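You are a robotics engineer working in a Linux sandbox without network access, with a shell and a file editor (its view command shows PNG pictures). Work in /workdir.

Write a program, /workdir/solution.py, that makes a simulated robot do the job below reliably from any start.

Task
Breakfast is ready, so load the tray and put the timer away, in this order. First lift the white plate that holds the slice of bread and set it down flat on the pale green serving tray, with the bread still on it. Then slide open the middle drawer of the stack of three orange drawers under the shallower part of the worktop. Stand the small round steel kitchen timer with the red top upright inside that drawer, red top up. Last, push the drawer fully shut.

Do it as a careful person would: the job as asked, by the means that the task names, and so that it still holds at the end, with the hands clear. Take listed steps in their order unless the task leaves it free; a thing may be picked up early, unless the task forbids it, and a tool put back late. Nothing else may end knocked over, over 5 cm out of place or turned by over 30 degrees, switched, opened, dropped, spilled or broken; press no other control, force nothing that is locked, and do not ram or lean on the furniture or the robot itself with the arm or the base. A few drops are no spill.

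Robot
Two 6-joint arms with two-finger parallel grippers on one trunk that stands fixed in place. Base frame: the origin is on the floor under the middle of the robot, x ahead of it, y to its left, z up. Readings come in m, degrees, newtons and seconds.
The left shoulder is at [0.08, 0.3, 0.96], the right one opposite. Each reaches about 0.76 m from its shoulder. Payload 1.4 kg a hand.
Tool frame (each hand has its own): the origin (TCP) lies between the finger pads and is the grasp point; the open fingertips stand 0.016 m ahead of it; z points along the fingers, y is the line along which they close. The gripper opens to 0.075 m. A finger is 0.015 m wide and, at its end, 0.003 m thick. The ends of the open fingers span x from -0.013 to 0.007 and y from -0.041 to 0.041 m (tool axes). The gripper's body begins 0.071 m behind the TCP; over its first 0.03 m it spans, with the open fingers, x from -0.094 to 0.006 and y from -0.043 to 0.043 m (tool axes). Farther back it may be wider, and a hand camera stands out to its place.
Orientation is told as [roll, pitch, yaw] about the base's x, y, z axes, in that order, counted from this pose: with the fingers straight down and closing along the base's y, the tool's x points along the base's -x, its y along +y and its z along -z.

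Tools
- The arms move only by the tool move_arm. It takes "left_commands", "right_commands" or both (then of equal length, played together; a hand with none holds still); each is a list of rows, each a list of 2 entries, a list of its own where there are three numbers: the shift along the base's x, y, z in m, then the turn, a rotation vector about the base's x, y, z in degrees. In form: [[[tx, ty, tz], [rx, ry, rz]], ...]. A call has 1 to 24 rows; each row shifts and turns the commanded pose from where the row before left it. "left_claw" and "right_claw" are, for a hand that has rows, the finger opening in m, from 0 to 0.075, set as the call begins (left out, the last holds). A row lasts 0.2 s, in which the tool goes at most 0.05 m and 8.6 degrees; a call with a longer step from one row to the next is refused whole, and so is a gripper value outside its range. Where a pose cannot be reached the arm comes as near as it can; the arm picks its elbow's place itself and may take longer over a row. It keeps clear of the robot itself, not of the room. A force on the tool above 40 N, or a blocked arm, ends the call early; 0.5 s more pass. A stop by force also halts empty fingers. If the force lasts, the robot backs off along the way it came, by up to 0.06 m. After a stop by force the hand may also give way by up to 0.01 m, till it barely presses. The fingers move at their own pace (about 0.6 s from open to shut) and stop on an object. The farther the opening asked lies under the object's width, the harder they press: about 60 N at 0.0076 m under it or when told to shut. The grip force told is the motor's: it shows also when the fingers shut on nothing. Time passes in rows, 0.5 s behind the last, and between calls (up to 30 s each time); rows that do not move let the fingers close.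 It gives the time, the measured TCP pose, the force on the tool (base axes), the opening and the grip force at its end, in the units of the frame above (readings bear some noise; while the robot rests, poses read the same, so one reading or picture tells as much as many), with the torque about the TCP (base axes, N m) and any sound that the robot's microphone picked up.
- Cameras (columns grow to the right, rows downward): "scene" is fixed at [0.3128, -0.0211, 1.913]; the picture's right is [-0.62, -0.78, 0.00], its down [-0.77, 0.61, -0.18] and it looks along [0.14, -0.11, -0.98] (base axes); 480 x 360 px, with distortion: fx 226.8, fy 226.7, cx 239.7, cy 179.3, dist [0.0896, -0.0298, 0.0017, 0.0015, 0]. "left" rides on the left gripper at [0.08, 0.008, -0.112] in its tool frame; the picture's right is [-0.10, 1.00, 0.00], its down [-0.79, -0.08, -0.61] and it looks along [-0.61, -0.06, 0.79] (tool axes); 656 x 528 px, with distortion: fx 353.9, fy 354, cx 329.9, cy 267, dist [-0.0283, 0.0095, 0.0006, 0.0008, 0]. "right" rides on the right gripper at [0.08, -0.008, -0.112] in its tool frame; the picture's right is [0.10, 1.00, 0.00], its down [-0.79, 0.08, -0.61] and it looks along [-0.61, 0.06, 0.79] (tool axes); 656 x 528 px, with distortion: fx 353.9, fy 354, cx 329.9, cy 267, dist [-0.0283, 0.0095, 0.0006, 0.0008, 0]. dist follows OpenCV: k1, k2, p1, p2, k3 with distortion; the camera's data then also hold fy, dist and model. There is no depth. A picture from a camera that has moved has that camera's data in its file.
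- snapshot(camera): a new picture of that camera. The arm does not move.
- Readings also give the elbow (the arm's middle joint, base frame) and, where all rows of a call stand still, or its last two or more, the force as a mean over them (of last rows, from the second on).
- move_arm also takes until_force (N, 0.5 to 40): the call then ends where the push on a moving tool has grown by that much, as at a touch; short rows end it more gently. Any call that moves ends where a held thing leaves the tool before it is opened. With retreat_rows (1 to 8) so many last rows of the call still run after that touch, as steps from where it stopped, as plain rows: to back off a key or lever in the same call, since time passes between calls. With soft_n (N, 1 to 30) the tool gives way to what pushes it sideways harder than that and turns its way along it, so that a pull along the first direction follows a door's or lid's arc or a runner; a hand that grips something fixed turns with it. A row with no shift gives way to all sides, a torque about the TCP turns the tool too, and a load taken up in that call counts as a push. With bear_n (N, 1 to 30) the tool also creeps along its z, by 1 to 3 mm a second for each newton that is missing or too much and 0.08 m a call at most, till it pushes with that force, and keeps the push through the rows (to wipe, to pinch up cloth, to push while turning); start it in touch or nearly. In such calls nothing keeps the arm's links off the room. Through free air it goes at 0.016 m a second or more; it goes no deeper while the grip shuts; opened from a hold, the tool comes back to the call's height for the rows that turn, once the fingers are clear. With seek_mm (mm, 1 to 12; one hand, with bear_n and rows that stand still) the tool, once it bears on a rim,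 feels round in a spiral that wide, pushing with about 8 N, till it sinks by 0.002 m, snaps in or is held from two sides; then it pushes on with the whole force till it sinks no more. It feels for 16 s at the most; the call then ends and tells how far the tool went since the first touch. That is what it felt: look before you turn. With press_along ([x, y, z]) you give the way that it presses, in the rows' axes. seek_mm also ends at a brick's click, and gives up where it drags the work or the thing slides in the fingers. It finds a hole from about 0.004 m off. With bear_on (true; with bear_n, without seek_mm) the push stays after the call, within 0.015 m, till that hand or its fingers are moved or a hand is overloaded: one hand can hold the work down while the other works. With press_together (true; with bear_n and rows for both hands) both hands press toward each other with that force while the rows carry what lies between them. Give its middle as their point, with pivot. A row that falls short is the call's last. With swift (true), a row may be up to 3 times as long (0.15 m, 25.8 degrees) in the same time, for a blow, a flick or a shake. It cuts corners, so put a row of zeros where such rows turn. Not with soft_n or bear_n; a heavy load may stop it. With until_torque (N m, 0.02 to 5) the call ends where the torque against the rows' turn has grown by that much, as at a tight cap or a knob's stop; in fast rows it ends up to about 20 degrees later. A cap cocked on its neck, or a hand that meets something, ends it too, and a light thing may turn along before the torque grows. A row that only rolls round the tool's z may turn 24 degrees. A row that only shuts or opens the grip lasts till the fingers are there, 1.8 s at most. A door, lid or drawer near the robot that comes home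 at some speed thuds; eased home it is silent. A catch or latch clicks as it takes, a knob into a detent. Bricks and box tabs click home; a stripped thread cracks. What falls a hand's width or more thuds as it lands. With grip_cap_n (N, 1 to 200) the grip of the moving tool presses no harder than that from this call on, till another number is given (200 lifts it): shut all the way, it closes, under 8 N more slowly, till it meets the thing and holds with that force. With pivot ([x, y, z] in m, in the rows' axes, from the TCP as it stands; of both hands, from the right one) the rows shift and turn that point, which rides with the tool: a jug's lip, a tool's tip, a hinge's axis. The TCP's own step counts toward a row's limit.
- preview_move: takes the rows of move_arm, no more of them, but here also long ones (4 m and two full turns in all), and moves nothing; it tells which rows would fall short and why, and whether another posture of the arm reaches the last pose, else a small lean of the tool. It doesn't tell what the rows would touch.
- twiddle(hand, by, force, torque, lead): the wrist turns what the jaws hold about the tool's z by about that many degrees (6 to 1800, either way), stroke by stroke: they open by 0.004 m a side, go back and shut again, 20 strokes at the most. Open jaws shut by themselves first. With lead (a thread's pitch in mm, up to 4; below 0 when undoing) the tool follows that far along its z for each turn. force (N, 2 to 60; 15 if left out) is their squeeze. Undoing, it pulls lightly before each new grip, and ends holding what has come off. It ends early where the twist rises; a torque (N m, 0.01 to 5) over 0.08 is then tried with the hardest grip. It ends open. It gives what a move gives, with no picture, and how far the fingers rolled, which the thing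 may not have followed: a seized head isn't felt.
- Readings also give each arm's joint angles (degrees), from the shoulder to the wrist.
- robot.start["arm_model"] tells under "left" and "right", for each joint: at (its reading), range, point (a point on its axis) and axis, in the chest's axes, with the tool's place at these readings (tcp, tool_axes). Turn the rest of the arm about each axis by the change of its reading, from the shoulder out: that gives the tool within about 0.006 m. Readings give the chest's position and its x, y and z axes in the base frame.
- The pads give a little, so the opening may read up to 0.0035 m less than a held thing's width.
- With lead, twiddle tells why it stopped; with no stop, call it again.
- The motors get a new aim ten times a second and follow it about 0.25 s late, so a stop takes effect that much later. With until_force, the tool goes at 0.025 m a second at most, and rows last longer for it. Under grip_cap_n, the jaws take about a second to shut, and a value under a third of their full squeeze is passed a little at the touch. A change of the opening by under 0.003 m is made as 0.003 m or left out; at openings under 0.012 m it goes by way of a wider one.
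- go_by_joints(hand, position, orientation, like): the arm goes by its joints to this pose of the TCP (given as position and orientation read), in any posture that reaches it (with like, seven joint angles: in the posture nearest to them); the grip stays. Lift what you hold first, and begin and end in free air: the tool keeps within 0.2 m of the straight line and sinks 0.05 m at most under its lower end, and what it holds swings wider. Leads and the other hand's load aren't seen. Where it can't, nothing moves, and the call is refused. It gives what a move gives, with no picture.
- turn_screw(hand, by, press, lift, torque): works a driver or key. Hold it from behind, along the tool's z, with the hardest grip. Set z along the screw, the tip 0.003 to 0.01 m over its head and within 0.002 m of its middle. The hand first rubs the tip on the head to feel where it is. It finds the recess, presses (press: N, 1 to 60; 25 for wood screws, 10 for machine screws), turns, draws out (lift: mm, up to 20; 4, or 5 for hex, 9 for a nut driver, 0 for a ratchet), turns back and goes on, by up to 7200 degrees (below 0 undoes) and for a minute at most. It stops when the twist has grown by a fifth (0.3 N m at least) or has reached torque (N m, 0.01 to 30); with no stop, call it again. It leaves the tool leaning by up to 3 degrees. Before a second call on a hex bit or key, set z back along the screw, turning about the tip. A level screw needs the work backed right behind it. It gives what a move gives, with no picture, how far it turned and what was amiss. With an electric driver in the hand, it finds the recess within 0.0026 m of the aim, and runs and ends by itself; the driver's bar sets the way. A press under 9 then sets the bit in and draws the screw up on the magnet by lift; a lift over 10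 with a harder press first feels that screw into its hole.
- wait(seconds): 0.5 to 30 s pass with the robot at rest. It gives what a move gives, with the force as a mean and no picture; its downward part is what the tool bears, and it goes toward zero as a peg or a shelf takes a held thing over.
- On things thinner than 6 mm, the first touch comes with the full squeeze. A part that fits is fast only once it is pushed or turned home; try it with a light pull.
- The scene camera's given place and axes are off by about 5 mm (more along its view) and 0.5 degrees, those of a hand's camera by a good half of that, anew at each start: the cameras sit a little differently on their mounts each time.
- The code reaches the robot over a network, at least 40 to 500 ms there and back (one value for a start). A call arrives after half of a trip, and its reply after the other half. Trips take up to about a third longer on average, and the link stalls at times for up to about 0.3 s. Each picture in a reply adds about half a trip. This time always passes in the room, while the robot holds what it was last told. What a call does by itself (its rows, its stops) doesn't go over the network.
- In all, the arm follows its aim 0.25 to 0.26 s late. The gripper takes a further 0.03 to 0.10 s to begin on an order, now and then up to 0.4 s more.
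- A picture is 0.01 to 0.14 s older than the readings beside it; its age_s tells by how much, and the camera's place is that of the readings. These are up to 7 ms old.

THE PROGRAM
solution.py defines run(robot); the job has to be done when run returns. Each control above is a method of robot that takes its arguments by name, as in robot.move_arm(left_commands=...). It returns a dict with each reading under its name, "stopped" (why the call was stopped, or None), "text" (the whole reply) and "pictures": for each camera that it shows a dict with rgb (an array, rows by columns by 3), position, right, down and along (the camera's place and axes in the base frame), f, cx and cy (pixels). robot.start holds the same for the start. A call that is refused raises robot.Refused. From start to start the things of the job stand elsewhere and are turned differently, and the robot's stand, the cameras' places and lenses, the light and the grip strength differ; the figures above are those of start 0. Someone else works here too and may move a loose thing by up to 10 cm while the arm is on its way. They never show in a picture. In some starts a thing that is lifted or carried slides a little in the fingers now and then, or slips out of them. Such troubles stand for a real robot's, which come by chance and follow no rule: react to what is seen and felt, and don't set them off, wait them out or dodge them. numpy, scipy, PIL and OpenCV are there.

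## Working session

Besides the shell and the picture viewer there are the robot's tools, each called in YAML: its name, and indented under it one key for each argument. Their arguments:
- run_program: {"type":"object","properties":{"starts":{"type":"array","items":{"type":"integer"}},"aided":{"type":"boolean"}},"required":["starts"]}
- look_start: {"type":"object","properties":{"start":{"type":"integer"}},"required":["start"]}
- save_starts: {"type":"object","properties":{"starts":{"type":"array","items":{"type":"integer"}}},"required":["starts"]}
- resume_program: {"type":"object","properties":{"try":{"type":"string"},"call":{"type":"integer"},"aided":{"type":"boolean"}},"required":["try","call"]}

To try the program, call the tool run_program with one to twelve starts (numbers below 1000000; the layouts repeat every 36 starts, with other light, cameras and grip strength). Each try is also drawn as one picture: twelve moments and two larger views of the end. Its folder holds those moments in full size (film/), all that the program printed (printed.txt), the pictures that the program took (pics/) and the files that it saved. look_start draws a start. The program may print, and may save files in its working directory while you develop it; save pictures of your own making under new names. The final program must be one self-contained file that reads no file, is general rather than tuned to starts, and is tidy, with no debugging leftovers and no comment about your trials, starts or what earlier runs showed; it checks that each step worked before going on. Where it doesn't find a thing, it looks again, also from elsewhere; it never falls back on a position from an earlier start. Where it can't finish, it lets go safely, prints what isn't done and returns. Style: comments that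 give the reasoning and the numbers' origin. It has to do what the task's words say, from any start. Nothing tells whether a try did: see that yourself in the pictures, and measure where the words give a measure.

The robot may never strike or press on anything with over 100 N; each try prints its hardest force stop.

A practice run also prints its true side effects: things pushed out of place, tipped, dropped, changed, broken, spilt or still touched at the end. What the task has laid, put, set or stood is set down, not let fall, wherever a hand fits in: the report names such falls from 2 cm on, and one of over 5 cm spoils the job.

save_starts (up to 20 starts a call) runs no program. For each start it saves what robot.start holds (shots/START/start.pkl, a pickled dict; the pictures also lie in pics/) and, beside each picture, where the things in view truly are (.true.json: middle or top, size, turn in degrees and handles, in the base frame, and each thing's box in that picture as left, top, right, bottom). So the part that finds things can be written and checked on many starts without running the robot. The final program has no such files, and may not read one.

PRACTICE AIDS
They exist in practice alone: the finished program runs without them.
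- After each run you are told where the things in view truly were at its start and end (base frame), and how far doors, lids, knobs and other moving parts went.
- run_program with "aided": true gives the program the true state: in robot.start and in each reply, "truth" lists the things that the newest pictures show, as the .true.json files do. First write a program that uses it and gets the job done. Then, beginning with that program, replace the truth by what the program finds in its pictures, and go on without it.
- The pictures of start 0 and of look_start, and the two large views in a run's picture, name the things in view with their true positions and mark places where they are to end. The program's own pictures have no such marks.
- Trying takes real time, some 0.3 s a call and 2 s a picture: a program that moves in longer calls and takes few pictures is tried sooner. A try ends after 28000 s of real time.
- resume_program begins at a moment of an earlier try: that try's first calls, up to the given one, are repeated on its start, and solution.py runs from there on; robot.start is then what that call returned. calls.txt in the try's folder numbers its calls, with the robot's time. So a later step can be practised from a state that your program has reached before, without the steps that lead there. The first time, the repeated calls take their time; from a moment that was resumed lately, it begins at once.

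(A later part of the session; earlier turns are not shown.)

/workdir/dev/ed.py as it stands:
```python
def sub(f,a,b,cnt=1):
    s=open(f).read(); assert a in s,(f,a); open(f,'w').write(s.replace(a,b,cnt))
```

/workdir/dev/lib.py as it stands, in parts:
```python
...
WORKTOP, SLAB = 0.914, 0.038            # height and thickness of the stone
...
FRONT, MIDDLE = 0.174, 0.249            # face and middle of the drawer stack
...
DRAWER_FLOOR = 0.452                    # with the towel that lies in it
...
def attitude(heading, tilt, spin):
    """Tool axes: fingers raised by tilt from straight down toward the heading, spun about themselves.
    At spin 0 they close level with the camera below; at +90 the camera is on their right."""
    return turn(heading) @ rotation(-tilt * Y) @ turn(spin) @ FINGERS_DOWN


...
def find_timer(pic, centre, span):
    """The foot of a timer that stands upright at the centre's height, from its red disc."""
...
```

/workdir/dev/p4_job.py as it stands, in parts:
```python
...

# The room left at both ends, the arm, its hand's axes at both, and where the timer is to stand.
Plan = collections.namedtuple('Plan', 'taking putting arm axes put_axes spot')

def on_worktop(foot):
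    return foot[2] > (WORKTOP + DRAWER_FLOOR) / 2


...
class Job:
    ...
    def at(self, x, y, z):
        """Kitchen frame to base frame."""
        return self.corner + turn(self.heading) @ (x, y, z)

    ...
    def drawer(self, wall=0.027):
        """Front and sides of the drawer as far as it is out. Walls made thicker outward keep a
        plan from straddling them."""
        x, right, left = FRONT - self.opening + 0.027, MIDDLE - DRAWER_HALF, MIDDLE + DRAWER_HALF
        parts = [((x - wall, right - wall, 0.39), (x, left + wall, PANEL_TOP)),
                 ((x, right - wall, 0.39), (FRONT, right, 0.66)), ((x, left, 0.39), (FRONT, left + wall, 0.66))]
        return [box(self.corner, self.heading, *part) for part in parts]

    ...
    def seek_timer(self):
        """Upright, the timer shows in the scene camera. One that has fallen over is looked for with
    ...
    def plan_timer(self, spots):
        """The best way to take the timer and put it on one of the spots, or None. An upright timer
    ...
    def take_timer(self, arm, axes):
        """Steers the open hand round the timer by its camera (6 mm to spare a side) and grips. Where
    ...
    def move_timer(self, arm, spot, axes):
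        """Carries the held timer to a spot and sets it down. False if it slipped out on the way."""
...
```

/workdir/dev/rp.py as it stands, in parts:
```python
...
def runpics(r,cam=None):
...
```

```bash
cd /workdir/dev; sed -n 400,780p p4_job.py; cat h2.py dbg.py
```

```text
        a second stroke, in which the tip goes down behind the front."""
        arm.go(*self.hook_pose(front - 0.03, top + GAP / 2 + 0.004, HOOK_TILT))
        arm.settle(*self.hook_pose(front - 0.008, top + GAP / 2 + 0.002, HOOK_TILT), step=0.01)
        arm.feel(turn(self.heading) @ (0.96, 0, -0.28), 0.042)
        x, _, z = self.fingertip(arm)
        log('slit', self.fingertip(arm), x - front, robot_force(arm), true='drawers')  #D
        if x - front < 0.6 * PANEL:
            arm.go(*self.hook_pose(front - 0.02, z + 0.004, HOOK_TILT), free=False)
            return False
        press = dict(force=-3 * UP, at=self.hook_tip(), free=False)
        for stroke in range(4):
            arm.go(*self.hook_pose(x - 0.002, z - 0.001 - 0.002 * bool(stroke), HOOK_TILT), **press)
            if not stroke:
                self.top = self.fingertip(arm)[2]
            behind = self.fingertip(arm)[2] < self.top - 0.003
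            log('top', self.fingertip(arm), behind, robot_force(arm), true='drawers')  #D
            self.lever(arm, x - 0.001, press)
            if behind:
                break
            arm.go(*self.hook_pose(x - 0.012, self.top + 0.003, HOOK_TILT), step=0.015, free=False)
            log('flat', self.fingertip(arm), robot_force(arm), true='drawers')  #D
            arm.go(*self.hook_pose(x - 0.002, self.top + 0.001, HOOK_TILT), free=False)
            log('in', self.fingertip(arm), robot_force(arm), true='drawers')  #D
        for back, tilt in ((0.02, 40), (0.07, 36)):
            arm.go(*self.hook_pose(x - back, self.top - 0.015, tilt), step=0.006, **press)
            log('lever', self.fingertip(arm), robot_force(arm), true='drawers')  #D
        return True

    def lever(self, arm, x, press):
        """Steepens the finger whose tip is at x till the slit has forced that back by 1 cm. It
        wedges there, so it is turned in small steps from where it has got to, and drawn back by
        1 mm for each degree that it lags."""
        wall, aim = x, HOOK_TILT
        for _ in range(12):
            now, _, z = self.fingertip(arm)
            tilt = np.degrees(np.arccos(-arm.axes[2, 2]))
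            log('   step', tilt, self.fingertip(arm), robot_force(arm), true='drawers')  #D
            if tilt < 34 or now < wall - 0.011:
                break
            back = 0.001 * max(0, tilt - aim)
            x, aim = min(x, now + 0.001) - back, tilt - 4
            arm.go(*self.hook_pose(x, z + back / 2, aim), **press)

    def slide(self, arm, x, tilt, step, depth=0.025, **load):
        """Moves the finger to kitchen x, that deep below the front's top. The steeper the finger,
        the less the wrist's error shows in its height, so the felt height counts for less."""
        top = np.interp(tilt, (0, HOOK_TILT), ((self.top + PANEL_TOP) / 2, self.top))
        arm.go(*self.hook_pose(x, top - depth, tilt), step=step, free=False, **load)

    def draw_out(self, arm):
        # So flat a finger holds only while pressed down. Now there is room to let go of the front,
        # stand the finger up and reach well down behind it.
        x, _, z = self.fingertip(arm)
        arm.go(*self.hook_pose(x + 0.01, z, 27), free=False, step=0.015)
        log('stood', self.fingertip(arm), robot_force(arm), true='drawers')  #D
        self.slide(arm, x + 0.01, 25, 0.006, depth=0.02)
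        log('deep', self.fingertip(arm), robot_force(arm), true='drawers')  #D
        # The runners' drag would bend the wrist and lift the finger out. So the commands lead by
        # that drag, which is corrected from the lag, and press down a little.
        drag = DRAWER_DRAG
        for self.opening, tilt in ((HALFWAY, 15), (self.pull - 0.04, self.pull_tilt), (self.pull, self.pull_tilt)):
            x = self.face + PANEL - self.opening
            self.slide(arm, x, tilt, 0.015, force=turn(self.heading) @ (-drag, 0, -1.5), at=self.hook_tip())
            log('out', self.fingertip(arm), x, drag, robot_force(arm), true='drawers')  #D
            drag = np.clip(drag + (self.fingertip(arm)[0] - x) / 0.009, 0, 12)
        came = self.pinch_front(arm, 1)
        self.park(arm)
        return came

    def pinch_front(self, arm, side):
        """Centres the fingers on the front, inward (1) or outward (-1), and shuts them for a moment:
        they tell whether it came along, and how far. Then lifts them off it."""
        arm.go(arm.position + side * (OPEN - PANEL) / 2 * turn(self.heading) @ X, free=False)
        arm.grip(PANEL - 0.006)
        found = arm.width > PANEL - 0.003
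        if found:
            self.opening = self.face + PANEL / 2 - self.local(arm.position)[0]
        log('squeeze', arm.width, arm.squeeze, self.opening, true='drawers')  #D
        arm.grip(OPEN)
        arm.go(arm.position + 0.08 * UP, free=False)
        return found

    def push_halfway(self, arm, depth=0.03):
        """Far out there is no room between the front and the robot, so the open hand takes the front
        between its fingers from above and pushes with the outer one, slowly, so that what stands in
        the drawer stays put."""
        x = self.face - self.opening + (PANEL + OPEN) / 2
        self.travel(arm, inverse(arm.hand, *self.hook_pose(x, self.top + 0.08, self.pull_tilt)), claw=OPEN)
        arm.settle(*self.hook_pose(x, self.top + 0.025, self.pull_tilt), within=0.004)
        # Where the hand leans back, the outer fingertip is the higher one.
        self.slide(arm, x, self.pull_tilt, 0.01, depth + OPEN * max(0, -np.sin(np.radians(self.pull_tilt))))
        self.slide(arm, self.face - HALFWAY + OPEN, 15, 0.01, depth - 0.01)
        log('half shut', self.fingertip(arm), true='drawers')  #D
        return self.pinch_front(arm, -1)

    def push_in(self, arm):
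        """Pushes the drawer from halfway to 3 cm from shut, with a fingertip on its face."""
        x = self.face - HALFWAY - 0.05
        arm.go(*self.hook_pose(x, self.top + 0.05, 35))
        self.slide(arm, x, 35, 0.02, depth=0.03)
        log('before', self.fingertip(arm), true='drawers')  #D
        self.slide(arm, self.face - 0.1, 55, 0.008, depth=0.03)
        self.slide(arm, self.face - 0.025, HOOK_TILT, 0.008, depth=0.03)
        log('pushed', self.fingertip(arm), true='drawers')  #D
        self.opening = 0.0

    def shut_drawer(self):
        arm = self.arms[self.hook[0]]
        if not any(self.push_halfway(arm, depth) for depth in (0.03, 0.04, 0.05)):
            raise Unfinished('the drawer does not follow the hand')
        self.push_in(arm)
        # The arm gives about 1 mm a newton here, so aiming past the face is a light push.
        for beyond in (0.008, 0.016, 0.024):
            self.slide(arm, self.face + beyond, HOOK_TILT, 0.001, depth=0.03)
            log('home', self.fingertip(arm), robot_force(arm), true='drawers')  #D
            self.slide(arm, self.face - 0.02, HOOK_TILT, 0.01, depth=0.03)
            shut = self.touch_front(arm, self.face) > self.face - 0.002
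            if shut:
                break
        # A finger that wedges in the slit draws the drawer above out by up to a centimetre.
        arm.go(*self.hook_pose(self.face - 0.035, self.top, HOOK_TILT))
        self.touch_front(arm, self.face, self.top + GAP + 0.02)
        arm.go(*self.hook_pose(self.face - 0.07, PANEL_TOP, HOOK_TILT))
        self.park(arm)
        if not shut:
            raise Unfinished('the drawer does not go home')

    # ------------------------------------------------------------ the timer

    def under(self, middle):
        """The ground under the timer. A hand's camera is 2 cm off at times, but the drawer's walls hold it."""
        if on_worktop(middle):
            return np.append(middle[:2], WORKTOP)
        x, y, _ = self.local(middle)
        leeway = DRAWER_HALF - TIMER_RADIUS
        return self.at(max(x, FRONT - self.opening + 0.027 + TIMER_RADIUS), np.clip(y, MIDDLE - leeway, MIDDLE + leeway), DRAWER_FLOOR)

    def seek_timer(self):
        """Upright, the timer shows in the scene camera. One that has fallen over is looked for with
        a hand's camera, all over the drawer and on the worktop's corner."""
        foot, quality = self.see_timer(self.look('scene'))
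        self.timer, self.axis = None, UP
        if quality >= 0.4:
            self.timer = foot
            return
        arm, best = self.arms[self.hook[0]], 0.8
        views = [(self.at(-0.05, MIDDLE + y, ABOVE_DRAWER), tilt, self.at(0.25 + FRONT - self.opening, MIDDLE, DRAWER_FLOOR),
                  (0.23, DRAWER_HALF, 0)) for y, tilt in ((0, -15), (0.05, 10), (-0.05, 10), (-0.05, -10), (0.05, -10))]
        views.append((self.at(-0.08, -0.05, WORKTOP + 0.18), 25, self.at(0.12, -0.05, WORKTOP), (0.15, 0.15, 0)))
        for position, tilt, ground, span in views:
            axes = attitude(self.heading, tilt, 0)
            if best > 1.1 or room(arm.hand, [(position, axes)], self.furniture() + self.drawer(), 0) < 0.005:
                continue
            self.travel(arm, inverse(arm.hand, position, axes), claw=0.0)
            middle, axis, quality = fit_timer(self.look(arm.hand), ground + TO_MIDDLE, abs(turn(self.heading)) @ span)
            log('seek', self.local(middle), axis, round(quality, 2), true='kitchen timer')  #D
            if quality > best:
                self.timer, self.axis, best = self.under(middle), axis, quality
        self.park(arm)
        if self.timer is None:
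            self.timer = self.locate('timer', self.see_timer, 0.4)

    def approach(self, middle, axes):
        """The hand's way from free air to the timer: down, then along the fingers. They grip the
        steel body, or the two ends where they close along the timer's axis."""
        across = self.axis - (self.axis @ axes[:, 1]) * axes[:, 1]
        grasp = middle - (TIMER_HEIGHT / 2 - TIMER_GRIP) * across
        before = grasp - 0.1 * axes[:, 2]
        return np.append(before[:2], max(before[2] + 0.05, ABOVE_DRAWER)), before, grasp

    def plan_timer(self, spots):
        """The best way to take the timer and put it on one of the spots, or None. An upright timer
        is put with the tilt it was taken with; a fallen one is righted by putting it with another.
        Where one grip can't do that, it is first laid down so that the next one can."""
        solid, tray = self.furniture() + self.drawer(wall=0.1), self.things()[:1]
        # A flatter hand reaches farther, but past 50 degrees its camera hangs lower than the
        # timer's foot, which works only beside the worktop's edge. Past -35 its body does.
        tilts = range(-35, 61 if on_worktop(spots[0]) else 51, 5)

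        def room_along(hand, heading, tilt, way):
            boxes = tray + TRUNK if on_worktop(way[0]) and tilt <= 50 else tray + solid
            aside = (heading - bearing(way[0] - shoulder(hand)) + 180) % 360 - 180
            return room(hand, zip(way, itertools.repeat(attitude(heading, tilt, 0))), boxes) - 0.0001 * abs(aside)

        def taking(hand, heading, tilt):
            entry, before, grasp = self.approach(self.timer + TO_MIDDLE, attitude(heading, tilt, 0))
            if on_worktop(grasp):
                return room_along(hand, heading, tilt, [grasp, grasp + TIMER_LIFT]), heading
            return room_along(hand, heading, tilt, [grasp, (grasp + before) / 2, *np.linspace(before, entry, 4)]), heading

        @functools.cache
        def over_spot(hand, yaw, tilt, i):
            top = WORKTOP + TIMER_GRIP + TIMER_LIFT[2] if on_worktop(self.timer) else ABOVE_DRAWER
            way = np.linspace(spots[i] + TIMER_GRIP * UP, (*spots[i][:2], top), 2 if on_worktop(spots[i]) else 6)
            return room_along(hand, self.heading + yaw, tilt, way) - 0.0003 * i

        @functools.cache
        def putting(hand, tilt, swing):
            """For a timer that is laid down, swing is the next grip's heading from this one's."""
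            return max((over_spot(hand, yaw, tilt, i) if swing is None else
                        min(over_spot(hand, yaw, tilt, i), over_spot(hand, (yaw + swing) % 360, 45, i)), yaw, i)
                       for yaw in range(0, 360, 15) for i in range(len(spots)))

        plans = []
        for hand, tilt in itertools.product(SIDE, tilts):
            if abs(self.axis[2]) < 0.5:
                takes = [taking(hand, bearing(self.axis) + yaw, tilt) for yaw in range(0, 360, 90)]
            else:
                takes = [max(taking(hand, self.heading + yaw, tilt) for yaw in range(0, 360, 15))]
            for (take, heading), put_tilt in itertools.product(takes, [tilt] if self.axis[2] > 0.5 else tilts):
                axis = attitude(0, put_tilt, 0) @ attitude(heading, tilt, 0).T @ self.axis
                lean = np.degrees(np.arccos(np.clip(axis[2], -1, 1)))
                # Let go, it tips back from up to 44 degrees; the hand's errors take 12 of them.
                if take < TOO_FAR or lean > 26 and abs(lean - 90) > 31:
                    continue
                put, yaw, i = putting(hand, put_tilt, None if lean < 45 else round(bearing(-axis)))
                worth = (min(take, put) + 0.1 * (take + put) - 0.0008 * min(lean, abs(lean - 90))
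                         - 0.0001 * (abs(tilt - 25) + abs(put_tilt - 25)))
                plan = Plan(take, put, self.arms[hand], attitude(heading, tilt, 0),
                            attitude(self.heading + yaw, put_tilt, 0), spots[i])
                if put > -0.012:
                    plans.append(((lean < 45 and take > 0, worth), plan))
        return max(plans, key=lambda entry: entry[0], default=(None, None))[1]

    def drag_timer(self, goal):
        """Against a wall the timer leaves no room for the open hand. The shut fingertips press on
        its top and roll or slide it 7 cm toward the goal. False if they can't reach it."""
        boxes = self.furniture() + self.drawer(wall=0.1)

        def way(foot, axes):
            touch = foot + TIMER_HEIGHT * UP - TIP * axes[:, 2]
            before = touch - 0.07 * axes[:, 2] + 0.02 * UP
            return touch, *np.linspace(before, (*before[:2], ABOVE_DRAWER), 3)

        choices = [(hand, attitude(self.heading + yaw, tilt, spin)) for hand in SIDE for yaw in range(0, 360, 20)
                   for tilt in range(10, 61, 10) for spin in range(0, 360, 45)]
        rooms = [room(hand, zip(way(self.timer, axes), itertools.repeat(axes)), boxes, 0) + 0.01 * -axes[2, 2]
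                 for hand, axes in choices]
        hand, axes = choices[np.argmax(rooms)]
        log('plan drag', max(rooms), hand, axes[:, 2], axes[:, 0])  #D
        if max(rooms) < -0.02:
            return False
        arm = self.arms[hand]
        _, before, _, entry = way(self.timer, axes)
        self.travel(arm, inverse(hand, entry, axes), claw=0.0)
        arm.settle(before, axes, within=0.004, step=0.015)
        middle, _, quality = fit_timer(self.look(hand), self.timer + TO_MIDDLE, (0.05, 0.05, 0.032))
        log('drag from', middle, round(quality, 2), true='kitchen timer')  #D
        if quality > 0.8:
            toward = (goal - self.timer) / np.linalg.norm(goal - self.timer)
            arm.settle(way(middle - TO_MIDDLE, axes)[0] + 0.02 * UP - 0.005 * toward, axes, within=0.004, step=0.01)
            if arm.feel(-UP, 0.045):
                log('drag touch', arm.position, true='kitchen timer')  #D
                arm.go(arm.position + 0.07 * toward, axes, step=0.005, free=False, force=1.5 * toward - 3 * UP)
                log('dragged', arm.position, true='kitchen timer')  #D
            arm.go(arm.position + 0.04 * UP, axes, step=0.015, free=False)
        self.back_off(arm)
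        self.timer = None
        return True

    def take_timer(self, arm, axes):
        """Steers the open hand round the timer by its camera (6 mm to spare a side) and grips. Where
        the timer turns out not to lie as planned for, that is noted and the hand goes back."""
        middle, leans = self.timer + TO_MIDDLE, (0, 90, 180)
        entry = self.approach(middle, axes)[0]
        self.travel(arm, inverse(arm.hand, entry, axes), claw=OPEN)
        # The readings are up to 3 cm off at first; each look leaves a few mm.
        for back, span in ((0.1, (0.05, 0.05, 0.032)), (0.07, (0.02,) * 3), (0.04, (0.02,) * 3)):
            arm.settle(self.approach(middle, axes)[2] - back * axes[:, 2], axes, within=0.004, step=0.015)
            seen, axis, quality = fit_timer(self.look(arm.hand), middle, span, leans)
            log('timer', seen, axis, round(quality, 2), arm.position, arm.q[2], true='kitchen timer')  #D
            swing, miss = np.cross(self.axis, axis), seen - middle
            as_planned = axis @ self.axis > 0.95 and np.linalg.norm(miss[:2]) < 0.04
            self.timer, self.axis = self.under(seen), axis
            if quality < 0.8:
                self.timer = None
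            if quality < 0.8 or not as_planned or back < 0.05 and abs(miss @ axes[:, 1]) > 0.012:
                break
            middle, axes, leans = seen, rotation(np.degrees(swing)) @ axes, [round(np.degrees(np.arccos(axis[2])))]
        else:
            grasp = self.approach(middle, axes)[2]
            arm.go(grasp, axes, step=0.01, free=False)
            log('round', (arm.position - grasp) * 1000, arm.q[2], true='kitchen timer')  #D
            arm.grip(0.0)
            log('grip', arm.width, arm.position, true='kitchen timer')  #D
            self.timer = None
            if abs(arm.width - 2 * TIMER_RADIUS) < 0.006:
                return True
            arm.grip(OPEN)
        return False

    @staticmethod
    def carry(arm, position, axes):
        """Moves the hand that holds the timer. False if that slipped out of it."""
        for _ in range(3):
            if arm.settle(position, axes, within=0.006, step=0.02, **TIMER_LOAD) or not arm.holds():
                return arm.holds()
        raise Unfinished('the loaded hand met something on its way')

    def move_timer(self, arm, spot, axes):
        """Carries the held timer to a spot and sets it down. False if it slipped out on the way."""
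        self.taken = arm.position, arm.axes
        way = [arm.position + TIMER_LIFT]
        if not on_worktop(arm.position):
            way = self.way_out(arm)
        if not all(self.carry(arm, point, self.taken[1]) for point in way):
            return False
        log('lifted', arm.width, arm.position, true='kitchen timer')  #D
        self.travel(arm, inverse(arm.hand, np.append(spot[:2], way[-1][2]), axes), step=0.02, **TIMER_LOAD)
        log('over', arm.width, arm.position, true='kitchen timer')  #D
        # 8 cm over the spot is clear however far the timer has slid in the fingers.
        return (arm.holds() and self.carry(arm, np.append(spot[:2], min(way[-1][2], spot[2] + 0.08)), axes)
                and self.set_down(arm))

    def set_down(self, arm):
        """Lowers the timer till it stands, lets go and lifts the hand off it. False if it slipped out first."""
        axes = arm.axes
        if not arm.feel(-UP, 0.14, firm=1.6, **TIMER_LOAD):
            raise Unfinished('the timer found nothing to stand on')
        log('floor', arm.position, arm.holds(), true='kitchen timer')  #D
        held = arm.holds()
        arm.go(arm.position - 0.002 * UP, free=False)
        arm.grip(OPEN)
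        log('let go', arm.position, true='kitchen timer')  #D
        arm.go(arm.position - 0.02 * axes[:, 2] + 0.07 * UP, axes, step=0.012, free=False)
        arm.go(np.append(arm.position[:2], max(ABOVE_DRAWER, arm.position[2])), axes)
        log('off', arm.position, true='kitchen timer')  #D
        return held

    def stow_timer(self):
        """Done when the timer was set down and then seen upright in the drawer. One that has
        fallen in is taken up again, even if it landed on its foot."""
        inside = [self.at(max(x, FRONT - self.opening + 0.1), MIDDLE + y, DRAWER_FLOOR)
                  for y in (0, 0.05, -0.05) for x in (0.04, 0.07, 0, -0.04, -0.08)]
        relay = self.at(0.05, -0.05, WORKTOP)
        self.timer, was_set = None, False
        for _ in range(14):
            if self.timer is None:
                self.seek_timer()
            if was_set and self.axis[2] > 0.5 and not on_worktop(self.timer):
                return
            plan = self.plan_timer(inside)
            log('plan timer', self.local(self.timer), self.axis, show(self, plan))  #D
            if not on_worktop(self.timer):
                if (not plan or plan.taking < -0.005) and self.drag_timer(inside[0]):
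                    continue
            # Only the worktop's corner is sure to be in reach of the hand that reaches the drawer.
            elif (not plan or min(plan.taking, plan.putting) < 0.005) and np.linalg.norm(self.timer - relay) > 0.025:
                plan = self.plan_timer([relay])
                log('plan relay', show(self, plan))  #D
            if not plan:
                raise Unfinished('the timer is out of reach')
            if self.take_timer(plan.arm, plan.axes):
                was_set = self.move_timer(plan.arm, plan.spot, plan.put_axes)
            self.back_off(plan.arm)
        raise Unfinished('the timer did not get into the drawer')


def run(robot):
    robot = spy(robot)  #D
    job = Job(robot)
    steps = [('plate on the tray', job.load_tray), ('drawer open', job.open_drawer),
             ('timer in the drawer', job.stow_timer), ('drawer shut', job.shut_drawer)]
    try:
        job.survey()
        while steps:
            steps[0][1]()
            del steps[0]
    except (Unfinished, robot.Refused) as trouble:
        print('Not done: %s (%s).' % (', '.join(name for name, _ in steps), trouble))
        try:
            job.give_up()
        except (Unfinished, robot.Refused) as trouble:
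            print('The hands could not be cleared (%s).' % trouble)



EPISODES = 3
def tt(job):
    t = SPY.truth['kitchen timer']; return '%s tilt %d' % (job.local(np.array(t['centre'])).round(3), t['tilt'])
def drop(job, rng):
    inside = [job.at(x, MIDDLE, DRAWER_FLOOR) for x in (0.04, 0, -0.04)]
    job.timer = None
    for _ in range(4):
        if job.timer is None: job.seek_timer()
        plan = job.plan_timer(inside); arm = plan.arm
        if job.take_timer(arm, plan.axes): break
        job.back_off(arm)
    axes = arm.axes
    way = [arm.position + TIMER_LIFT] if on_worktop(arm.position) else job.way_out(arm)
    if all(job.carry(arm, p, axes) for p in way):
        boxes = job.furniture() + job.drawer()
        for _ in range(200):
            p = job.at(rng.uniform(FRONT - job.opening + 0.07, 0.03), MIDDLE + rng.uniform(-0.14, 0.14), max(0.76, way[-1][2]))
            a = attitude(job.heading + rng.uniform(-90, 90), rng.uniform(-20, 75), rng.uniform(-50, 50))
            if room(arm.hand, [(p, a)], boxes) > 0.03 and (a @ axes.T)[2, 2] < 0.85: break
        job.travel(arm, inverse(arm.hand, p, a), step=0.02, **TIMER_LOAD)
        arm.grip(OPEN)
    job.park(arm)
def run(robot):
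    robot = spy(robot)
    rng = np.random.default_rng(int(robot.start['pictures']['scene']['rgb'].sum()))
    job = Job(robot); job.survey()
    job.tray = job.locate('tray', job.see_tray, 0.35)
    job.timer = job.locate('timer', job.see_timer, 0.4)
    job.open_drawer()
    for k in range(EPISODES):
        try:
            drop(job, rng); job.look('scene'); log('DROPPED', tt(job))
            job.stow_timer(); log('RESULT ok', tt(job))
        except (Unfinished, robot.Refused) as e:
            log('RESULT FAIL', e, tt(job)); job.give_up(); break


# ======== dev only
import pickle
class Spy:
    def __init__(s,r): s.r=r; s.start=r.start; s.Refused=r.Refused; s.last=r.start; s.n=0; s.truth={}; s.take(r.start); s.pics=[]
    def take(s,x):
        for t in x.get('truth') or []: s.truth[t['name']+('T' if 'top' in t else '')]=t
    def __getattr__(s,k):
        f=getattr(s.r,k)
        def g(**a):
            x=f(**a); s.n+=1; s.take(x)
            if 't' in x: s.last=x
            if k=='snapshot':
                p=dict(x['pictures'][a['camera']]); p.pop('rgb'); s.pics.append((s.n,a['camera'],p,{k:v for k,v in s.last.items() if k not in('pictures','text','truth','arm_model')},dict(s.truth))); pickle.dump(s.pics,open('pics.pkl','wb'))
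            if k!='snapshot':
                with open('trace.txt','a') as fh:
                    for h in SIDE:
                        if a.get(h+'_commands') or a.get('hand')==h:
                            print(s.n,k,h,len(a.get(h+'_commands',[])),'t',x['t'],'p',x[h+'_position'],'q',x[h+'_joint angles'],'F',x[h+'_wrist_force'],'w',x[h+'_width'],file=fh)
            if x.get('stopped'): log('STOP',x['stopped'][:130])
            for l in x['text'].split('\n'):
                if 'sound' in l or 'short' in l or 'thud' in l or 'heard' in l: log('TXT',l[:150])
            return x
        return g
np.set_printoptions(precision=4,suppress=True,linewidth=200,legacy='1.25')
SPY=None
def spy(r):
    global SPY; SPY=Spy(r); return SPY
def robot_force(arm): return SPY.last[arm.hand+'_wrist_force']
def log(*a,true=None):
    T=SPY.truth if SPY else {}; x=''
    if true=='drawers' and T: x=[T.get(n,{}).get('now') for n in('linen drawer','cutlery drawer')]
    elif true in T: x='| %s tilt %s'%(T[true]['centre'],T[true]['tilt'])
    print('[%d]'%(SPY.n if SPY else 0),*[round(v,4) if isinstance(v,float) else v for v in a],x,file=open('log.txt','a') if SPY else None)

def lag(arm,pose,q):
    d=pose[0]-arm.position
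    print('   lag %.3f'%np.linalg.norm(d),d.round(3),'ang %.1f'%np.linalg.norm(Rotation.from_matrix(pose[1]@arm.axes.T).as_rotvec(degrees=True)),(q-arm.q).round(1),arm.stopped and 'STOP',file=open('trace.txt','a'))

def pose_of(a):
    h=bearing(np.cross(a[:,1],UP)); z=a[:,2]
    return round(h),round(np.degrees(np.arctan2(z@turn(h)@X,-z[2])))

def show(j,p):
    if not p: return 'none'
    a=p.put_axes@p.axes.T@j.axis; h=getattr(p.arm,'hand',p.arm)
    return ('%d/%d %s%s>%s l%d%s'%(1000*p.taking,1000*p.putting,h[0],pose_of(p.axes),pose_of(p.put_axes),round(np.degrees(np.arccos(min(1,a[2])))),'@%d'%(bearing(a)-j.heading) if a[2]<0.7 else '')).replace(', ',',')
```

```bash
cd /workdir/runs; ls -d 04[5-9]*; cat ../dev/sm.sh; for s in 048_start4036 048_start4037; do echo == $s; ls $s; grep -v 'feel' $s/log.txt | awk '/DROPPED/{f=1} f' | cut -c1-170 | tail -60; done
```

```text
045_start4004
045_start4008
045_start4010
045_start4011
045_start4016
045_start4017
045_start4018
045_start4021
046_start4022
047_start4023
047_start4025
047_start4026
047_start4027
047_start4028
047_start4029
047_start4032
047_start4033
047_start4034
047_start4035
048_start4036
048_start4037
# sm.sh run pattern
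for d in /workdir/runs/$1_*; do echo "== $(basename $d)"; grep -E "$2" $d/log.txt | cut -c1-${3:-140}; done
== 048_start4036
calls.txt
film
film.png
log.txt
pics
pics.pkl
printed.txt
solution.py
trace.txt
[145] RESULT ok [0.015 0.2   0.47 ] tilt 0 
[146] travel left [-19.  35. 113.  17. -21.  53.] direct 
[150] timer [0.4418 0.0925 0.4824] [0. 0. 1.] 2.17 [0.4175 0.1485 0.5658] 103.7372 | [0.445, 0.099, 0.47] tilt 0
[152] timer [0.4394 0.091  0.4823] [0. 0. 1.] 2.09 [0.4313 0.1222 0.5359] 92.1552 | [0.445, 0.099, 0.47] tilt 0
[156] timer [0.4416 0.0901 0.4799] [0. 0. 1.] 1.73 [0.4332 0.108  0.5078] 86.0267 | [0.445, 0.099, 0.47] tilt 0
[157] round [ 3.9373 -0.4014  2.2517] 71.8418 | [0.445, 0.099, 0.47] tilt 0
[158] grip 0.0605 [0.4447 0.0892 0.4719] | [0.448, 0.1, 0.47] tilt 0
[160] travel left [-18.  60.  70.  57. -13. -65.] direct 
[164] TXT heard: thud 
[164] travel left [ 80. -25. 125.  45.   0.   0.] [ 44.  29. 111.  43.  12. -38.] 
[168] DROPPED [-0.021  0.158  0.471] tilt 2 
[169] plan timer [-0.0391  0.1671  0.452 ] [0. 0. 1.] 26/39 l(-120,35)>(-15,35) l0 
[169] travel left [-19.  48.  91.  50. -34. 104.] direct 
[176] timer [0.4032 0.0545 0.4859] [0. 0. 1.] 1.86 [0.411 0.118 0.554] 79.1122 | [0.409, 0.057, 0.471] tilt 2
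[181] timer [0.4008 0.0513 0.4837] [0. 0. 1.] 1.65 [0.4166 0.0904 0.5313] 71.4295 | [0.409, 0.057, 0.471] tilt 2
[185] timer [0.3981 0.0483 0.4818] [0. 0. 1.] 1.58 [0.4119 0.0709 0.5082] 66.5052 | [0.409, 0.057, 0.471] tilt 2
[186] round [ 3.668  -2.9486  1.9702] 60.8078 | [0.409, 0.057, 0.471] tilt 2
[187] grip 0.0605 [0.4013 0.0457 0.4733] | [0.411, 0.056, 0.47] tilt 2
[190] lifted 0.0596 [0.4278 0.0971 0.758 ] | [0.436, 0.106, 0.753] tilt 0
[190] travel left [-20.  40. 110.  -4.   2.  -3.] direct 
[192] over 0.0596 [0.499  0.1467 0.7599] | [0.488, 0.151, 0.755] tilt 2
[217] floor [0.5165 0.1437 0.4739] True | [0.508, 0.148, 0.47] tilt 3
[219] let go [0.5186 0.1428 0.4731] | [0.51, 0.147, 0.47] tilt 0
[221] off [0.5043 0.1445 0.7584] | [0.51, 0.147, 0.47] tilt 0
[221] travel left [ 80. -25. 125.  45.   0.   0.] [ 33.  18. 123.  14.  -8.  -6.] 
[225] RESULT ok [0.079 0.248 0.47 ] tilt 0 
[226] travel left [-16.  41. 102.  20. -10.  28.] [  5.  26. 110.  34. -18.  26.] 
[230] timer [0.5094 0.139  0.4803] [0. 0. 1.] 2.19 [0.4676 0.1765 0.5683] 92.6548 | [0.51, 0.147, 0.47] tilt 0
[232] timer [0.5081 0.1394 0.4805] [0. 0. 1.] 2.1 [0.4908 0.1581 0.5359] 77.8521 | [0.51, 0.147, 0.47] tilt 0
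[234] timer [0.5084 0.14   0.4803] [0. 0. 1.] 1.89 [0.4981 0.1486 0.5075] 67.7195 | [0.51, 0.147, 0.47] tilt 0
[235] round [0.914  1.3892 1.0782] 53.0416 | [0.51, 0.147, 0.47] tilt 0
[236] grip 0.0607 [0.5085 0.1403 0.471 ] | [0.509, 0.146, 0.47] tilt 0
[239] travel left [-10.  49.  91.  52.  -6. -22.] direct 
[241] TXT heard: thud, thud 
[241] travel left [ 80. -25. 125.  45.   0.   0.] direct 
[244] DROPPED [-0.031  0.29   0.471] tilt 3 
[245] plan timer [-0.0464  0.2993  0.452 ] [0. 0. 1.] 25/31 l(-60,-15)>(60,-15) l0 
[245] travel left [-28.  53.  83.  56.   8.  32.] direct 
[248] timer [0.3949 0.1854 0.4787] [0. 0. 1.] 1.89 [0.3998 0.1765 0.5699] 70.0216 | [0.4, 0.189, 0.471] tilt 3
[250] timer [0.393  0.1841 0.4812] [0. 0. 1.] 1.89 [0.4012 0.1707 0.5382] 58.0114 | [0.4, 0.189, 0.471] tilt 3
[255] timer [0.3902 0.185  0.4819] [0. 0. 1.] 1.9 [0.3887 0.1792 0.5078] 55.4027 | [0.398, 0.189, 0.471] tilt 2
[256] round [ 6.1258 -2.5475 -0.2392] 47.7675 | [0.398, 0.189, 0.471] tilt 3
[257] grip 0.0614 [0.3959 0.1829 0.4713] | [0.399, 0.189, 0.471] tilt 3
[258] STOP stopped in row 7 (left hand): the held thing left the tool; the commanded pose is now the measured one 
[260] travel left [ 80. -25. 125.  45.   0.   0.] direct 
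[263] plan timer [-0.0372  0.2684  0.452 ] [0. 0. 1.] 31/32 l(-60,-10)>(45,-10) l0 
[263] travel left [-29.  52.  83.  53.   5.  31.] direct 
[266] timer [0.4043 0.1552 0.4814] [0. 0. 1.] 1.99 [0.4048 0.1517 0.5719] 71.0438 | [0.41, 0.158, 0.471] tilt 2
[268] timer [0.4036 0.154  0.4816] [0. 0. 1.] 1.98 [0.4077 0.1457 0.5414] 61.1655 | [0.41, 0.158, 0.471] tilt 2
[270] timer [0.4042 0.1563 0.4823] [0. 0. 1.] 2.0 [0.4101 0.1466 0.5093] 54.8238 | [0.41, 0.158, 0.471] tilt 2
[271] round [-3.0557  2.6407  1.4983] 46.3951 | [0.41, 0.158, 0.471] tilt 2
[272] grip 0.0616 [0.4017 0.1595 0.4732] | [0.409, 0.157, 0.47] tilt 2
[275] lifted 0.0616 [0.4131 0.1437 0.7615] | [0.418, 0.141, 0.757] tilt 2
[275] travel left [-13.  52.  84.  50.  -8. -58.] direct 
[277] over 0.0616 [0.4305 0.1507 0.7577] | [0.433, 0.153, 0.752] tilt 3
[301] floor [0.4302 0.1487 0.4742] True | [0.433, 0.152, 0.47] tilt 1
[303] let go [0.4323 0.1487 0.475 ] | [0.437, 0.151, 0.47] tilt 0
[305] off [0.4351 0.1502 0.7617] | [0.436, 0.152, 0.47] tilt 0
[305] travel left [ 80. -25. 125.  45.   0.   0.] [ 37.  24. 110.  42. -13. -33.] 
[309] RESULT ok [0.005 0.253 0.47 ] tilt 0 
== 048_start4037
calls.txt
film
film.png
log.txt
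pics
pics.pkl
printed.txt
solution.py
trace.txt
[140] off [0.5523 0.3909 0.7613] | [0.553, 0.396, 0.47] tilt 0
[140] travel left [ 80. -25. 125.  45.   0.   0.] direct 
[143] RESULT ok [0.003 0.3   0.47 ] tilt 0 
[144] travel left [  5.  45.  94.  21.  16. -37.] direct 
[147] timer [0.5539 0.3961 0.4734] [0. 0. 1.] 2.18 [0.5198 0.3627 0.5651] 83.0653 | [0.553, 0.396, 0.47] tilt 0
[149] timer [0.5542 0.398  0.4756] [0. 0. 1.] 2.02 [0.5302 0.3747 0.5272] 71.7292 | [0.553, 0.396, 0.47] tilt 0
[151] timer [0.5545 0.3976 0.4776] [0. 0. 1.] 1.33 [0.5435 0.3864 0.5013] 60.1439 | [0.553, 0.396, 0.47] tilt 0
[152] round [0.1568 0.3083 0.1664] 40.8051 | [0.553, 0.396, 0.47] tilt 0
[153] grip 0.061 [0.5547 0.3976 0.4678] | [0.553, 0.396, 0.47] tilt 0
[156] travel left [-12.  35. 128. -16.  38. -82.] direct 
[158] TXT heard: thud 
[158] travel left [ 80. -25. 125.  45.   0.   0.] direct 
[161] DROPPED [-0.04   0.177  0.482] tilt 88 
[162] plan timer [-0.0391  0.152   0.452 ] [0. 0. 1.] 32/36 l(-75,30)>(30,30) l0 
[162] travel left [  5.  47.  91.  37. -30.  79.] direct 
[166] timer [0.507  0.2608 0.4765] [ 0.467  -0.8842  0.    ] 1.48 [0.4971 0.2946 0.5628] 80.655 | [0.509, 0.274, 0.482] tilt 88
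[168] travel left [ 80. -25. 125.  45.   0.   0.] direct 
[171] plan timer [-0.042   0.1643  0.452 ] [ 0.467  -0.8842  0.    ] 20/31 l(28,5)>(-45,25) l90@-135 
[171] travel left [ -4.  54.  76.  46.   3. -31.] direct 
[177] timer [0.5128 0.2616 0.4738] [ 0.4657 -0.8849  0.    ] 1.48 [0.4896 0.2582 0.5826] 68.6726 | [0.509, 0.274, 0.482] tilt 88
[181] timer [0.5146 0.2619 0.4769] [ 0.4746 -0.8802  0.    ] 1.48 [0.5081 0.2582 0.5461] 55.4452 | [0.509, 0.274, 0.482] tilt 88
[183] timer [0.5147 0.262  0.478 ] [ 0.4891 -0.8722  0.    ] 1.41 [0.5112 0.2605 0.5162] 46.4863 | [0.509, 0.274, 0.482] tilt 88
[184] round [1.9611 1.096  0.0884] 25.0574 | [0.509, 0.274, 0.482] tilt 88
[185] grip 0.0616 [0.5147 0.2628 0.4762] | [0.509, 0.276, 0.482] tilt 88
[187] lifted 0.0616 [0.5107 0.2577 0.7591] | [0.505, 0.272, 0.764] tilt 88
[187] travel left [  8.  53.  79.  33. -20.  51.] direct 
[189] over 0.0616 [0.5474 0.3451 0.7601] | [0.56, 0.352, 0.768] tilt 92
[214] floor [0.5604 0.3447 0.4739] True | [0.573, 0.355, 0.484] tilt 93
[216] let go [0.5635 0.3457 0.4744] | [0.582, 0.345, 0.483] tilt 90
[218] off [0.5615 0.3532 0.758 ] | [0.582, 0.345, 0.483] tilt 90
[218] travel left [ 80. -25. 125.  45.   0.   0.] direct 
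[222] RESULT ok [0.033 0.249 0.483] tilt 90 
[223] travel left [  9.  48.  89.  28. -20.  52.] direct 
[227] timer [0.5684 0.3343 0.4711] [-0.71   -0.7042  0.    ] 1.66 [0.5228 0.351  0.5661] 78.6118 | [0.582, 0.345, 0.483] tilt 90
[229] travel left [ 80. -25. 125.  45.   0.   0.] direct 
[232] travel left [ -5.  45.  97.  14.  26. -44.] direct 
[235] timer [0.5751 0.337  0.4756] [-0.7315 -0.6819  0.    ] 2.38 [0.5349 0.2991 0.5677] 85.931 | [0.582, 0.345, 0.483] tilt 90
[237] timer [0.576  0.3395 0.4768] [-0.7293 -0.6842  0.    ] 2.17 [0.5501 0.3178 0.5314] 74.9271 | [0.582, 0.345, 0.483] tilt 90
[239] timer [0.5746 0.3367 0.4787] [-0.7371 -0.6757  0.    ] 2.11 [0.5662 0.3309 0.5101] 64.1089 | [0.582, 0.345, 0.483] tilt 90
[240] round [0.2384 0.3455 0.9526] 47.643 | [0.582, 0.345, 0.483] tilt 90
[241] grip 0.061 [0.5825 0.3437 0.4797] | [0.583, 0.345, 0.483] tilt 90
[244] travel left [ 14.  45.  97.  43. -10. -42.] direct 
[246] TXT heard: thud 
[246] travel left [ 80. -25. 125.  45.   0.   0.] direct 
[249] DROPPED [-0.124  0.267  0.471] tilt 1 
[250] plan timer [-0.1206  0.2688  0.452 ] [0. 0. 1.] 6/27 l(60,-15)>(-105,-15) l0 
[250] travel left [ 21.  59.  72.  61.  -9. -38.] direct 
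[255] timer [0.4256 0.3594 0.482 ] [0. 0. 1.] 1.76 [0.4403 0.3869 0.5715] 56.9118 | [0.425, 0.364, 0.471] tilt 1
[260] timer [0.4265 0.3609 0.4815] [0. 0. 1.] 1.76 [0.4275 0.3722 0.5417] 57.1837 | [0.425, 0.364, 0.471] tilt 1
[263] timer [0.4264 0.3597 0.4855] [0. 0. 1.] 1.71 [0.4322 0.3702 0.5109] 50.816 | [0.425, 0.364, 0.471] tilt 1
[264] round [4.1837 1.5519 6.0103] 41.4368 | [0.424, 0.364, 0.471] tilt 1
[265] grip 0.0614 [0.4298 0.3604 0.4796] | [0.429, 0.36, 0.471] tilt 1
[270] lifted 0.0613 [0.4373 0.3842 0.7597] | [0.435, 0.383, 0.749] tilt 2
[270] travel left [ -5.  50.  90.  38.  15. 101.] direct 
[273] over 0.0613 [0.5064 0.3436 0.7577] | [0.509, 0.342, 0.75] tilt 3
[298] floor [0.5195 0.3493 0.4766] True | [0.523, 0.347, 0.47] tilt 3
[300] let go [0.52   0.35   0.4753] | [0.524, 0.347, 0.47] tilt 0
[302] off [0.5167 0.3475 0.7578] | [0.524, 0.347, 0.47] tilt 0
[302] travel left [ 80. -25. 125.  45.   0.   0.] direct 
[306] RESULT ok [-0.025  0.251  0.47 ] tilt 0 
```

```bash
cd /workdir/dev; cat rp.py fd.py ed.py; cat > t15.py <<'E'
from lib import *
import glob, pickle, os
from rp import runpics
import sys
for d in sorted(glob.glob('/workdir/runs/04[1-8]_*')):
    run=os.path.basename(d)
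    try: ps=runpics(run,'scene')
    except Exception as e: print(run,e); continue
    print(type(ps), len(ps), type(ps[0]), len(ps[0])); break
E
python3 t15.py
```

```text
import glob,json,pickle,numpy as np
from PIL import Image
def runpics(r,cam=None):
    d=glob.glob('/workdir/runs/%s_*'%r)[0] if '_' not in r else '/workdir/runs/'+r
    P=pickle.load(open(d+'/pics.pkl','rb')); out=[]
    for c in ('scene','left','right'):
        fs=[f for f in sorted(glob.glob(d+'/pics/*_%s.png'%c),key=lambda f:int(f.split('/')[-1].split('_')[0])) if '/000_' not in f]
        ps=[p for p in P if p[1]==c]
        for f,p in zip(fs[-len(ps):],ps):
            pic=dict(p[2]); pic['rgb']=np.array(Image.open(f).convert('RGB')); out.append((p[0],c,pic,p[3],p[4],f))
    return sorted([o for o in out if cam in (None,o[1])],key=lambda o:o[0])
from rp import *
from lib import *
import lib,glob,re
lib.log=lambda *a,**k:None
def fallen(pats=('045','046','047')):
    out=[]
    for pat in pats:
      for d in sorted(glob.glob('/workdir/runs/%s_*'%pat)):
        P=runpics(d.split('/')[-1]); L=open(d+'/log.txt').read()
        n0=int(re.findall(r'\[(\d+)\] TXT heard: thud',L)[-1]); t=P[-1][4]['kitchen timer']
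        out.append((d.split('/')[-1],t,[p for p in P if p[0]>n0],[p for p in P if p[0]<=n0]))
    return out
def sub(f,a,b,cnt=1):
    s=open(f).read(); assert a in s,(f,a); open(f,'w').write(s.replace(a,b,cnt))
<class 'list'> 15 <class 'tuple'> 6
```

```bash
cd /workdir/dev; cat > t15.py <<'E'
from lib import *
import lib; lib.log=lambda *a,**k:None
import glob, pickle, os
from rp import runpics
up=[];ly=[]
for d in sorted(glob.glob('/workdir/runs/04[1-8]_*')):
    run=os.path.basename(d)
    try: ps=runpics(run,'scene')
    except Exception as e: continue
    for n,c,pic,last,T,f in ps:
        t=T.get('kitchen timer')
        if not t or t['centre'][2]>0.6: continue
        foot,q=find_timer(pic,np.array([t['centre'][0],t['centre'][1],DRAWER_FLOOR]),0.06)
        (up if t['tilt']<20 else ly).append((round(q,2),run,n,t['tilt'],round(float(np.linalg.norm(foot[:2]-t['centre'][:2])),3)))
print(sorted(up)); print(sorted(ly))
E
python3 t15.py
```

```text
[(0.4, '048_start4037', 88, 0, 0.005), (0.4, '048_start4037', 89, 0, 0.005), (0.53, '045_start4010', 90, 0, 0.004), (0.56, '044_start3049', 117, 0, 0.012), (0.62, '042_start2027', 201, 0, 0.017), (0.62, '042_start2034', 140, 0, 0.015), (0.62, '043_start2027', 140, 0, 0.016), (0.62, '045_start4011', 90, 0, 0.024), (0.66, '043_start2038', 139, 0, 0.02), (0.67, '044_start3052', 144, 0, 0.003), (0.69, '041_start1008', 206, 0, 0.002), (0.7, '042_start2032', 145, 0, 0.005), (0.7, '043_start2037', 147, 0, 0.008), (0.7, '044_start3024', 164, 0, 0.006), (0.71, '044_start3059', 147, 0, 0.022), (0.72, '042_start2033', 141, 0, 0.014), (0.73, '041_start1009', 153, 0, 0.017), (0.73, '041_start1011', 132, 0, 0.012), (0.73, '043_start2018', 144, 0, 0.014), (0.73, '044_start3027', 145, 0, 0.007), (0.73, '048_start4037', 249, 1, 0.004), (0.73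, '048_start4037', 250, 1, 0.004), (0.74, '042_start2025', 144, 0, 0.009), (0.75, '044_start3025', 174, 0, 0.01), (0.75, '044_start3051', 141, 0, 0.004), (0.76, '043_start2035', 174, 0, 0.011), (0.76, '043_start2041', 147, 0, 0.007), (0.76, '047_start4026', 87, 0, 0.014), (0.77, '048_start4036', 145, 0, 0.02), (0.77, '048_start4036', 146, 0, 0.02), (0.77, '048_start4036', 169, 2, 0.02), (0.77, '048_start4036', 309, 0, 0.02), (0.78, '048_start4036', 168, 2, 0.02), (0.78, '048_start4036', 226, 0, 0.02), (0.78, '048_start4036', 244, 3, 0.019), (0.79, '044_start3053', 142, 0, 0.023), (0.79, '048_start4036', 225, 0, 0.021), (0.79, '048_start4036', 245, 3, 0.018), (0.79, '048_start4036', 263, 2, 0.019), (0.8, '042_start2028', 174, 0, 0.013), (0.8, '044_start3028', 151, 0, 0.012), (0.81, '041_start1028', 146, 0, 0.027), (0.82, '042_start2023', 147, 0, 0.001), (0.82, '042_start2026', 151, 0, 0.016), (0.82, '043_start2031', 171, 0, 0.008), (0.82, '044_start3050', 192, 0, 0.009), (0.83, '042_start2030', 142, 0, 0.01), (0.83, '045_start4017', 95, 0, 0.008), (0.83, '045_start4018', 104, 0, 0.009), (0.84, '048_start4037', 143, 0, 0.006), (0.84, '048_start4037', 144, 0, 0.006), (0.85, '042_start2024', 150, 0, 0.014), (0.85, '043_start2024', 140, 0, 0.016), (0.85, '043_start2047', 151, 0, 0.001), (0.85, '047_start4032', 95, 0, 0.017), (0.85, '048_start4037', 306, 0, 0.002), (0.86, '041_start1013', 172, 0, 0.016), (0.86, '047_start4027', 87, 1, 0.011), (0.86, '047_start4029', 86, 0, 0.004), (0.87, '041_start1012', 137, 0, 0.006), (0.87, '045_start4021', 86, 0, 0.011), (0.88, '041_start1032', 172, 0, 0.007), (0.88, '042_start2022', 141, 0, 0.004)]
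[(0.09, '047_start4023', 87, 90, 0.02), (0.13, '044_start3055', 121, 90, 0.026), (0.14, '044_start3055', 122, 90, 0.024), (0.15, '047_start4034', 88, 90, 0.005), (0.16, '045_start4008', 103, 180, 0.018), (0.16, '046_start4022', 127, 86, 0.025), (0.17, '045_start4016', 94, 90, 0.027), (0.19, '045_start4004', 97, 179, 0.017), (0.21, '047_start4028', 87, 178, 0.012), (0.21, '047_start4033', 112, 89, 0.023), (0.25, '044_start3044', 116, 89, 0.026), (0.25, '047_start4025', 88, 89, 0.017), (0.26, '044_start3044', 117, 89, 0.026), (0.29, '048_start4036', 99, 89, 0.041), (0.3, '048_start4036', 98, 89, 0.042), (0.31, '043_start2039', 126, 89, 0.03), (0.31, '043_start2039', 127, 89, 0.032), (0.42, '048_start4037', 161, 88, 0.026), (0.42, '048_start4037', 162, 88, 0.025), (0.44, '047_start4035', 91, 90, 0.025), (0.51, '048_start4037', 222, 90, 0.038), (0.51, '048_start4037', 223, 90, 0.038)]
```

```bash
cd /workdir/dev; cat > /tmp/e.py <<'E'
from ed import sub
f='p4_job.py'
sub(f,"""# The room left at both ends, the arm, its hand's axes at both, and where the timer is to stand.
Plan = collections.namedtuple('Plan', 'taking putting arm axes put_axes spot')""",
"""# The room left at both ends, the arm, its hand's axes at both, where the timer is to go, and
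# whether it will stand there or is only laid down.
Plan = collections.namedtuple('Plan', 'taking putting arm axes put_axes spot stands')""")
sub(f,"attitude(self.heading + yaw, put_tilt, 0), spots[i])","attitude(self.heading + yaw, put_tilt, 0), spots[i], lean < 45)")
sub(f,"plans.append(((lean < 45 and take > 0, worth), plan))","plans.append(((plan.stands and take > 0, worth), plan))")
sub(f,"""        \"\"\"Upright, the timer shows in the scene camera. One that has fallen over is looked for with
        a hand's camera, all over the drawer and on the worktop's corner.\"\"\"""",
"""        \"\"\"Upright, the timer shows in the scene camera; on its side, its cap scores up to 0.5 there.
        One that has fallen over is looked for with a hand's camera, all over the drawer and on the
        worktop's corner.\"\"\"""")
sub(f,"""        if quality >= 0.4:
            self.timer = foot
            return
        arm, best""","""        if quality >= 0.6:
            self.timer = foot
            return
        arm, best""")
sub(f,"""        \"\"\"Done when the timer was set down and then seen upright in the drawer. One that has
        fallen in is taken up again, even if it landed on its foot.\"\"\"
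        inside = [self.at(max(x, FRONT - self.opening + 0.1), MIDDLE + y, DRAWER_FLOOR)
                  for y in (0, 0.05, -0.05) for x in (0.04, 0.07, 0, -0.04, -0.08)]
        relay = self.at(0.05, -0.05, WORKTOP)
        self.timer, was_set = None, False
        for _ in range(14):
            if self.timer is None:
                self.seek_timer()
            if was_set and self.axis[2] > 0.5 and not on_worktop(self.timer):
                return
            plan = self.plan_timer(inside)
""","""        \"\"\"Done when the timer was set down and then seen upright in the drawer. One that has
        fallen in is taken up again, even if it landed on its foot, and stood on another spot.\"\"\"
        inside = [self.at(max(x, FRONT - self.opening + 0.1), MIDDLE + y, DRAWER_FLOOR)
                  for y in (0, 0.045, -0.045, 0.09, -0.09) for x in (0.04, 0.07, 0, -0.04, -0.08)]
        relay = self.at(0.05, -0.05, WORKTOP)
        self.timer, was_set = None, False
        for _ in range(14):
            if self.timer is None:
                self.seek_timer()
            if not was_set:
                spots = [spot for spot in inside if np.linalg.norm(spot - self.timer) > 0.085]
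            elif plan.stands and self.axis[2] > 0.5 and not on_worktop(self.timer):
                return
            plan = self.plan_timer(spots)
""")
sub(f,"""            if self.take_timer(plan.arm, plan.axes):
                was_set = self.move_timer(plan.arm, plan.spot, plan.put_axes)
""","""            was_set = self.take_timer(plan.arm, plan.axes) and self.move_timer(plan.arm, plan.spot, plan.put_axes)
""")
E
PYTHONPATH=. python3 /tmp/e.py; sed -n '/def stow_timer/,/^def run/p' p4_job.py
```

```text
    def stow_timer(self):
        """Done when the timer was set down and then seen upright in the drawer. One that has
        fallen in is taken up again, even if it landed on its foot, and stood on another spot."""
        inside = [self.at(max(x, FRONT - self.opening + 0.1), MIDDLE + y, DRAWER_FLOOR)
                  for y in (0, 0.045, -0.045, 0.09, -0.09) for x in (0.04, 0.07, 0, -0.04, -0.08)]
        relay = self.at(0.05, -0.05, WORKTOP)
        self.timer, was_set = None, False
        for _ in range(14):
            if self.timer is None:
                self.seek_timer()
            if not was_set:
                spots = [spot for spot in inside if np.linalg.norm(spot - self.timer) > 0.085]
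            elif plan.stands and self.axis[2] > 0.5 and not on_worktop(self.timer):
                return
            plan = self.plan_timer(spots)
            log('plan timer', self.local(self.timer), self.axis, show(self, plan))  #D
            if not on_worktop(self.timer):
                if (not plan or plan.taking < -0.005) and self.drag_timer(inside[0]):
                    continue
            # Only the worktop's corner is sure to be in reach of the hand that reaches the drawer.
            elif (not plan or min(plan.taking, plan.putting) < 0.005) and np.linalg.norm(self.timer - relay) > 0.025:
                plan = self.plan_timer([relay])
                log('plan relay', show(self, plan))  #D
            if not plan:
                raise Unfinished('the timer is out of reach')
            was_set = self.take_timer(plan.arm, plan.axes) and self.move_timer(plan.arm, plan.spot, plan.put_axes)
            self.back_off(plan.arm)
        raise Unfinished('the timer did not get into the drawer')


def run(robot):
```

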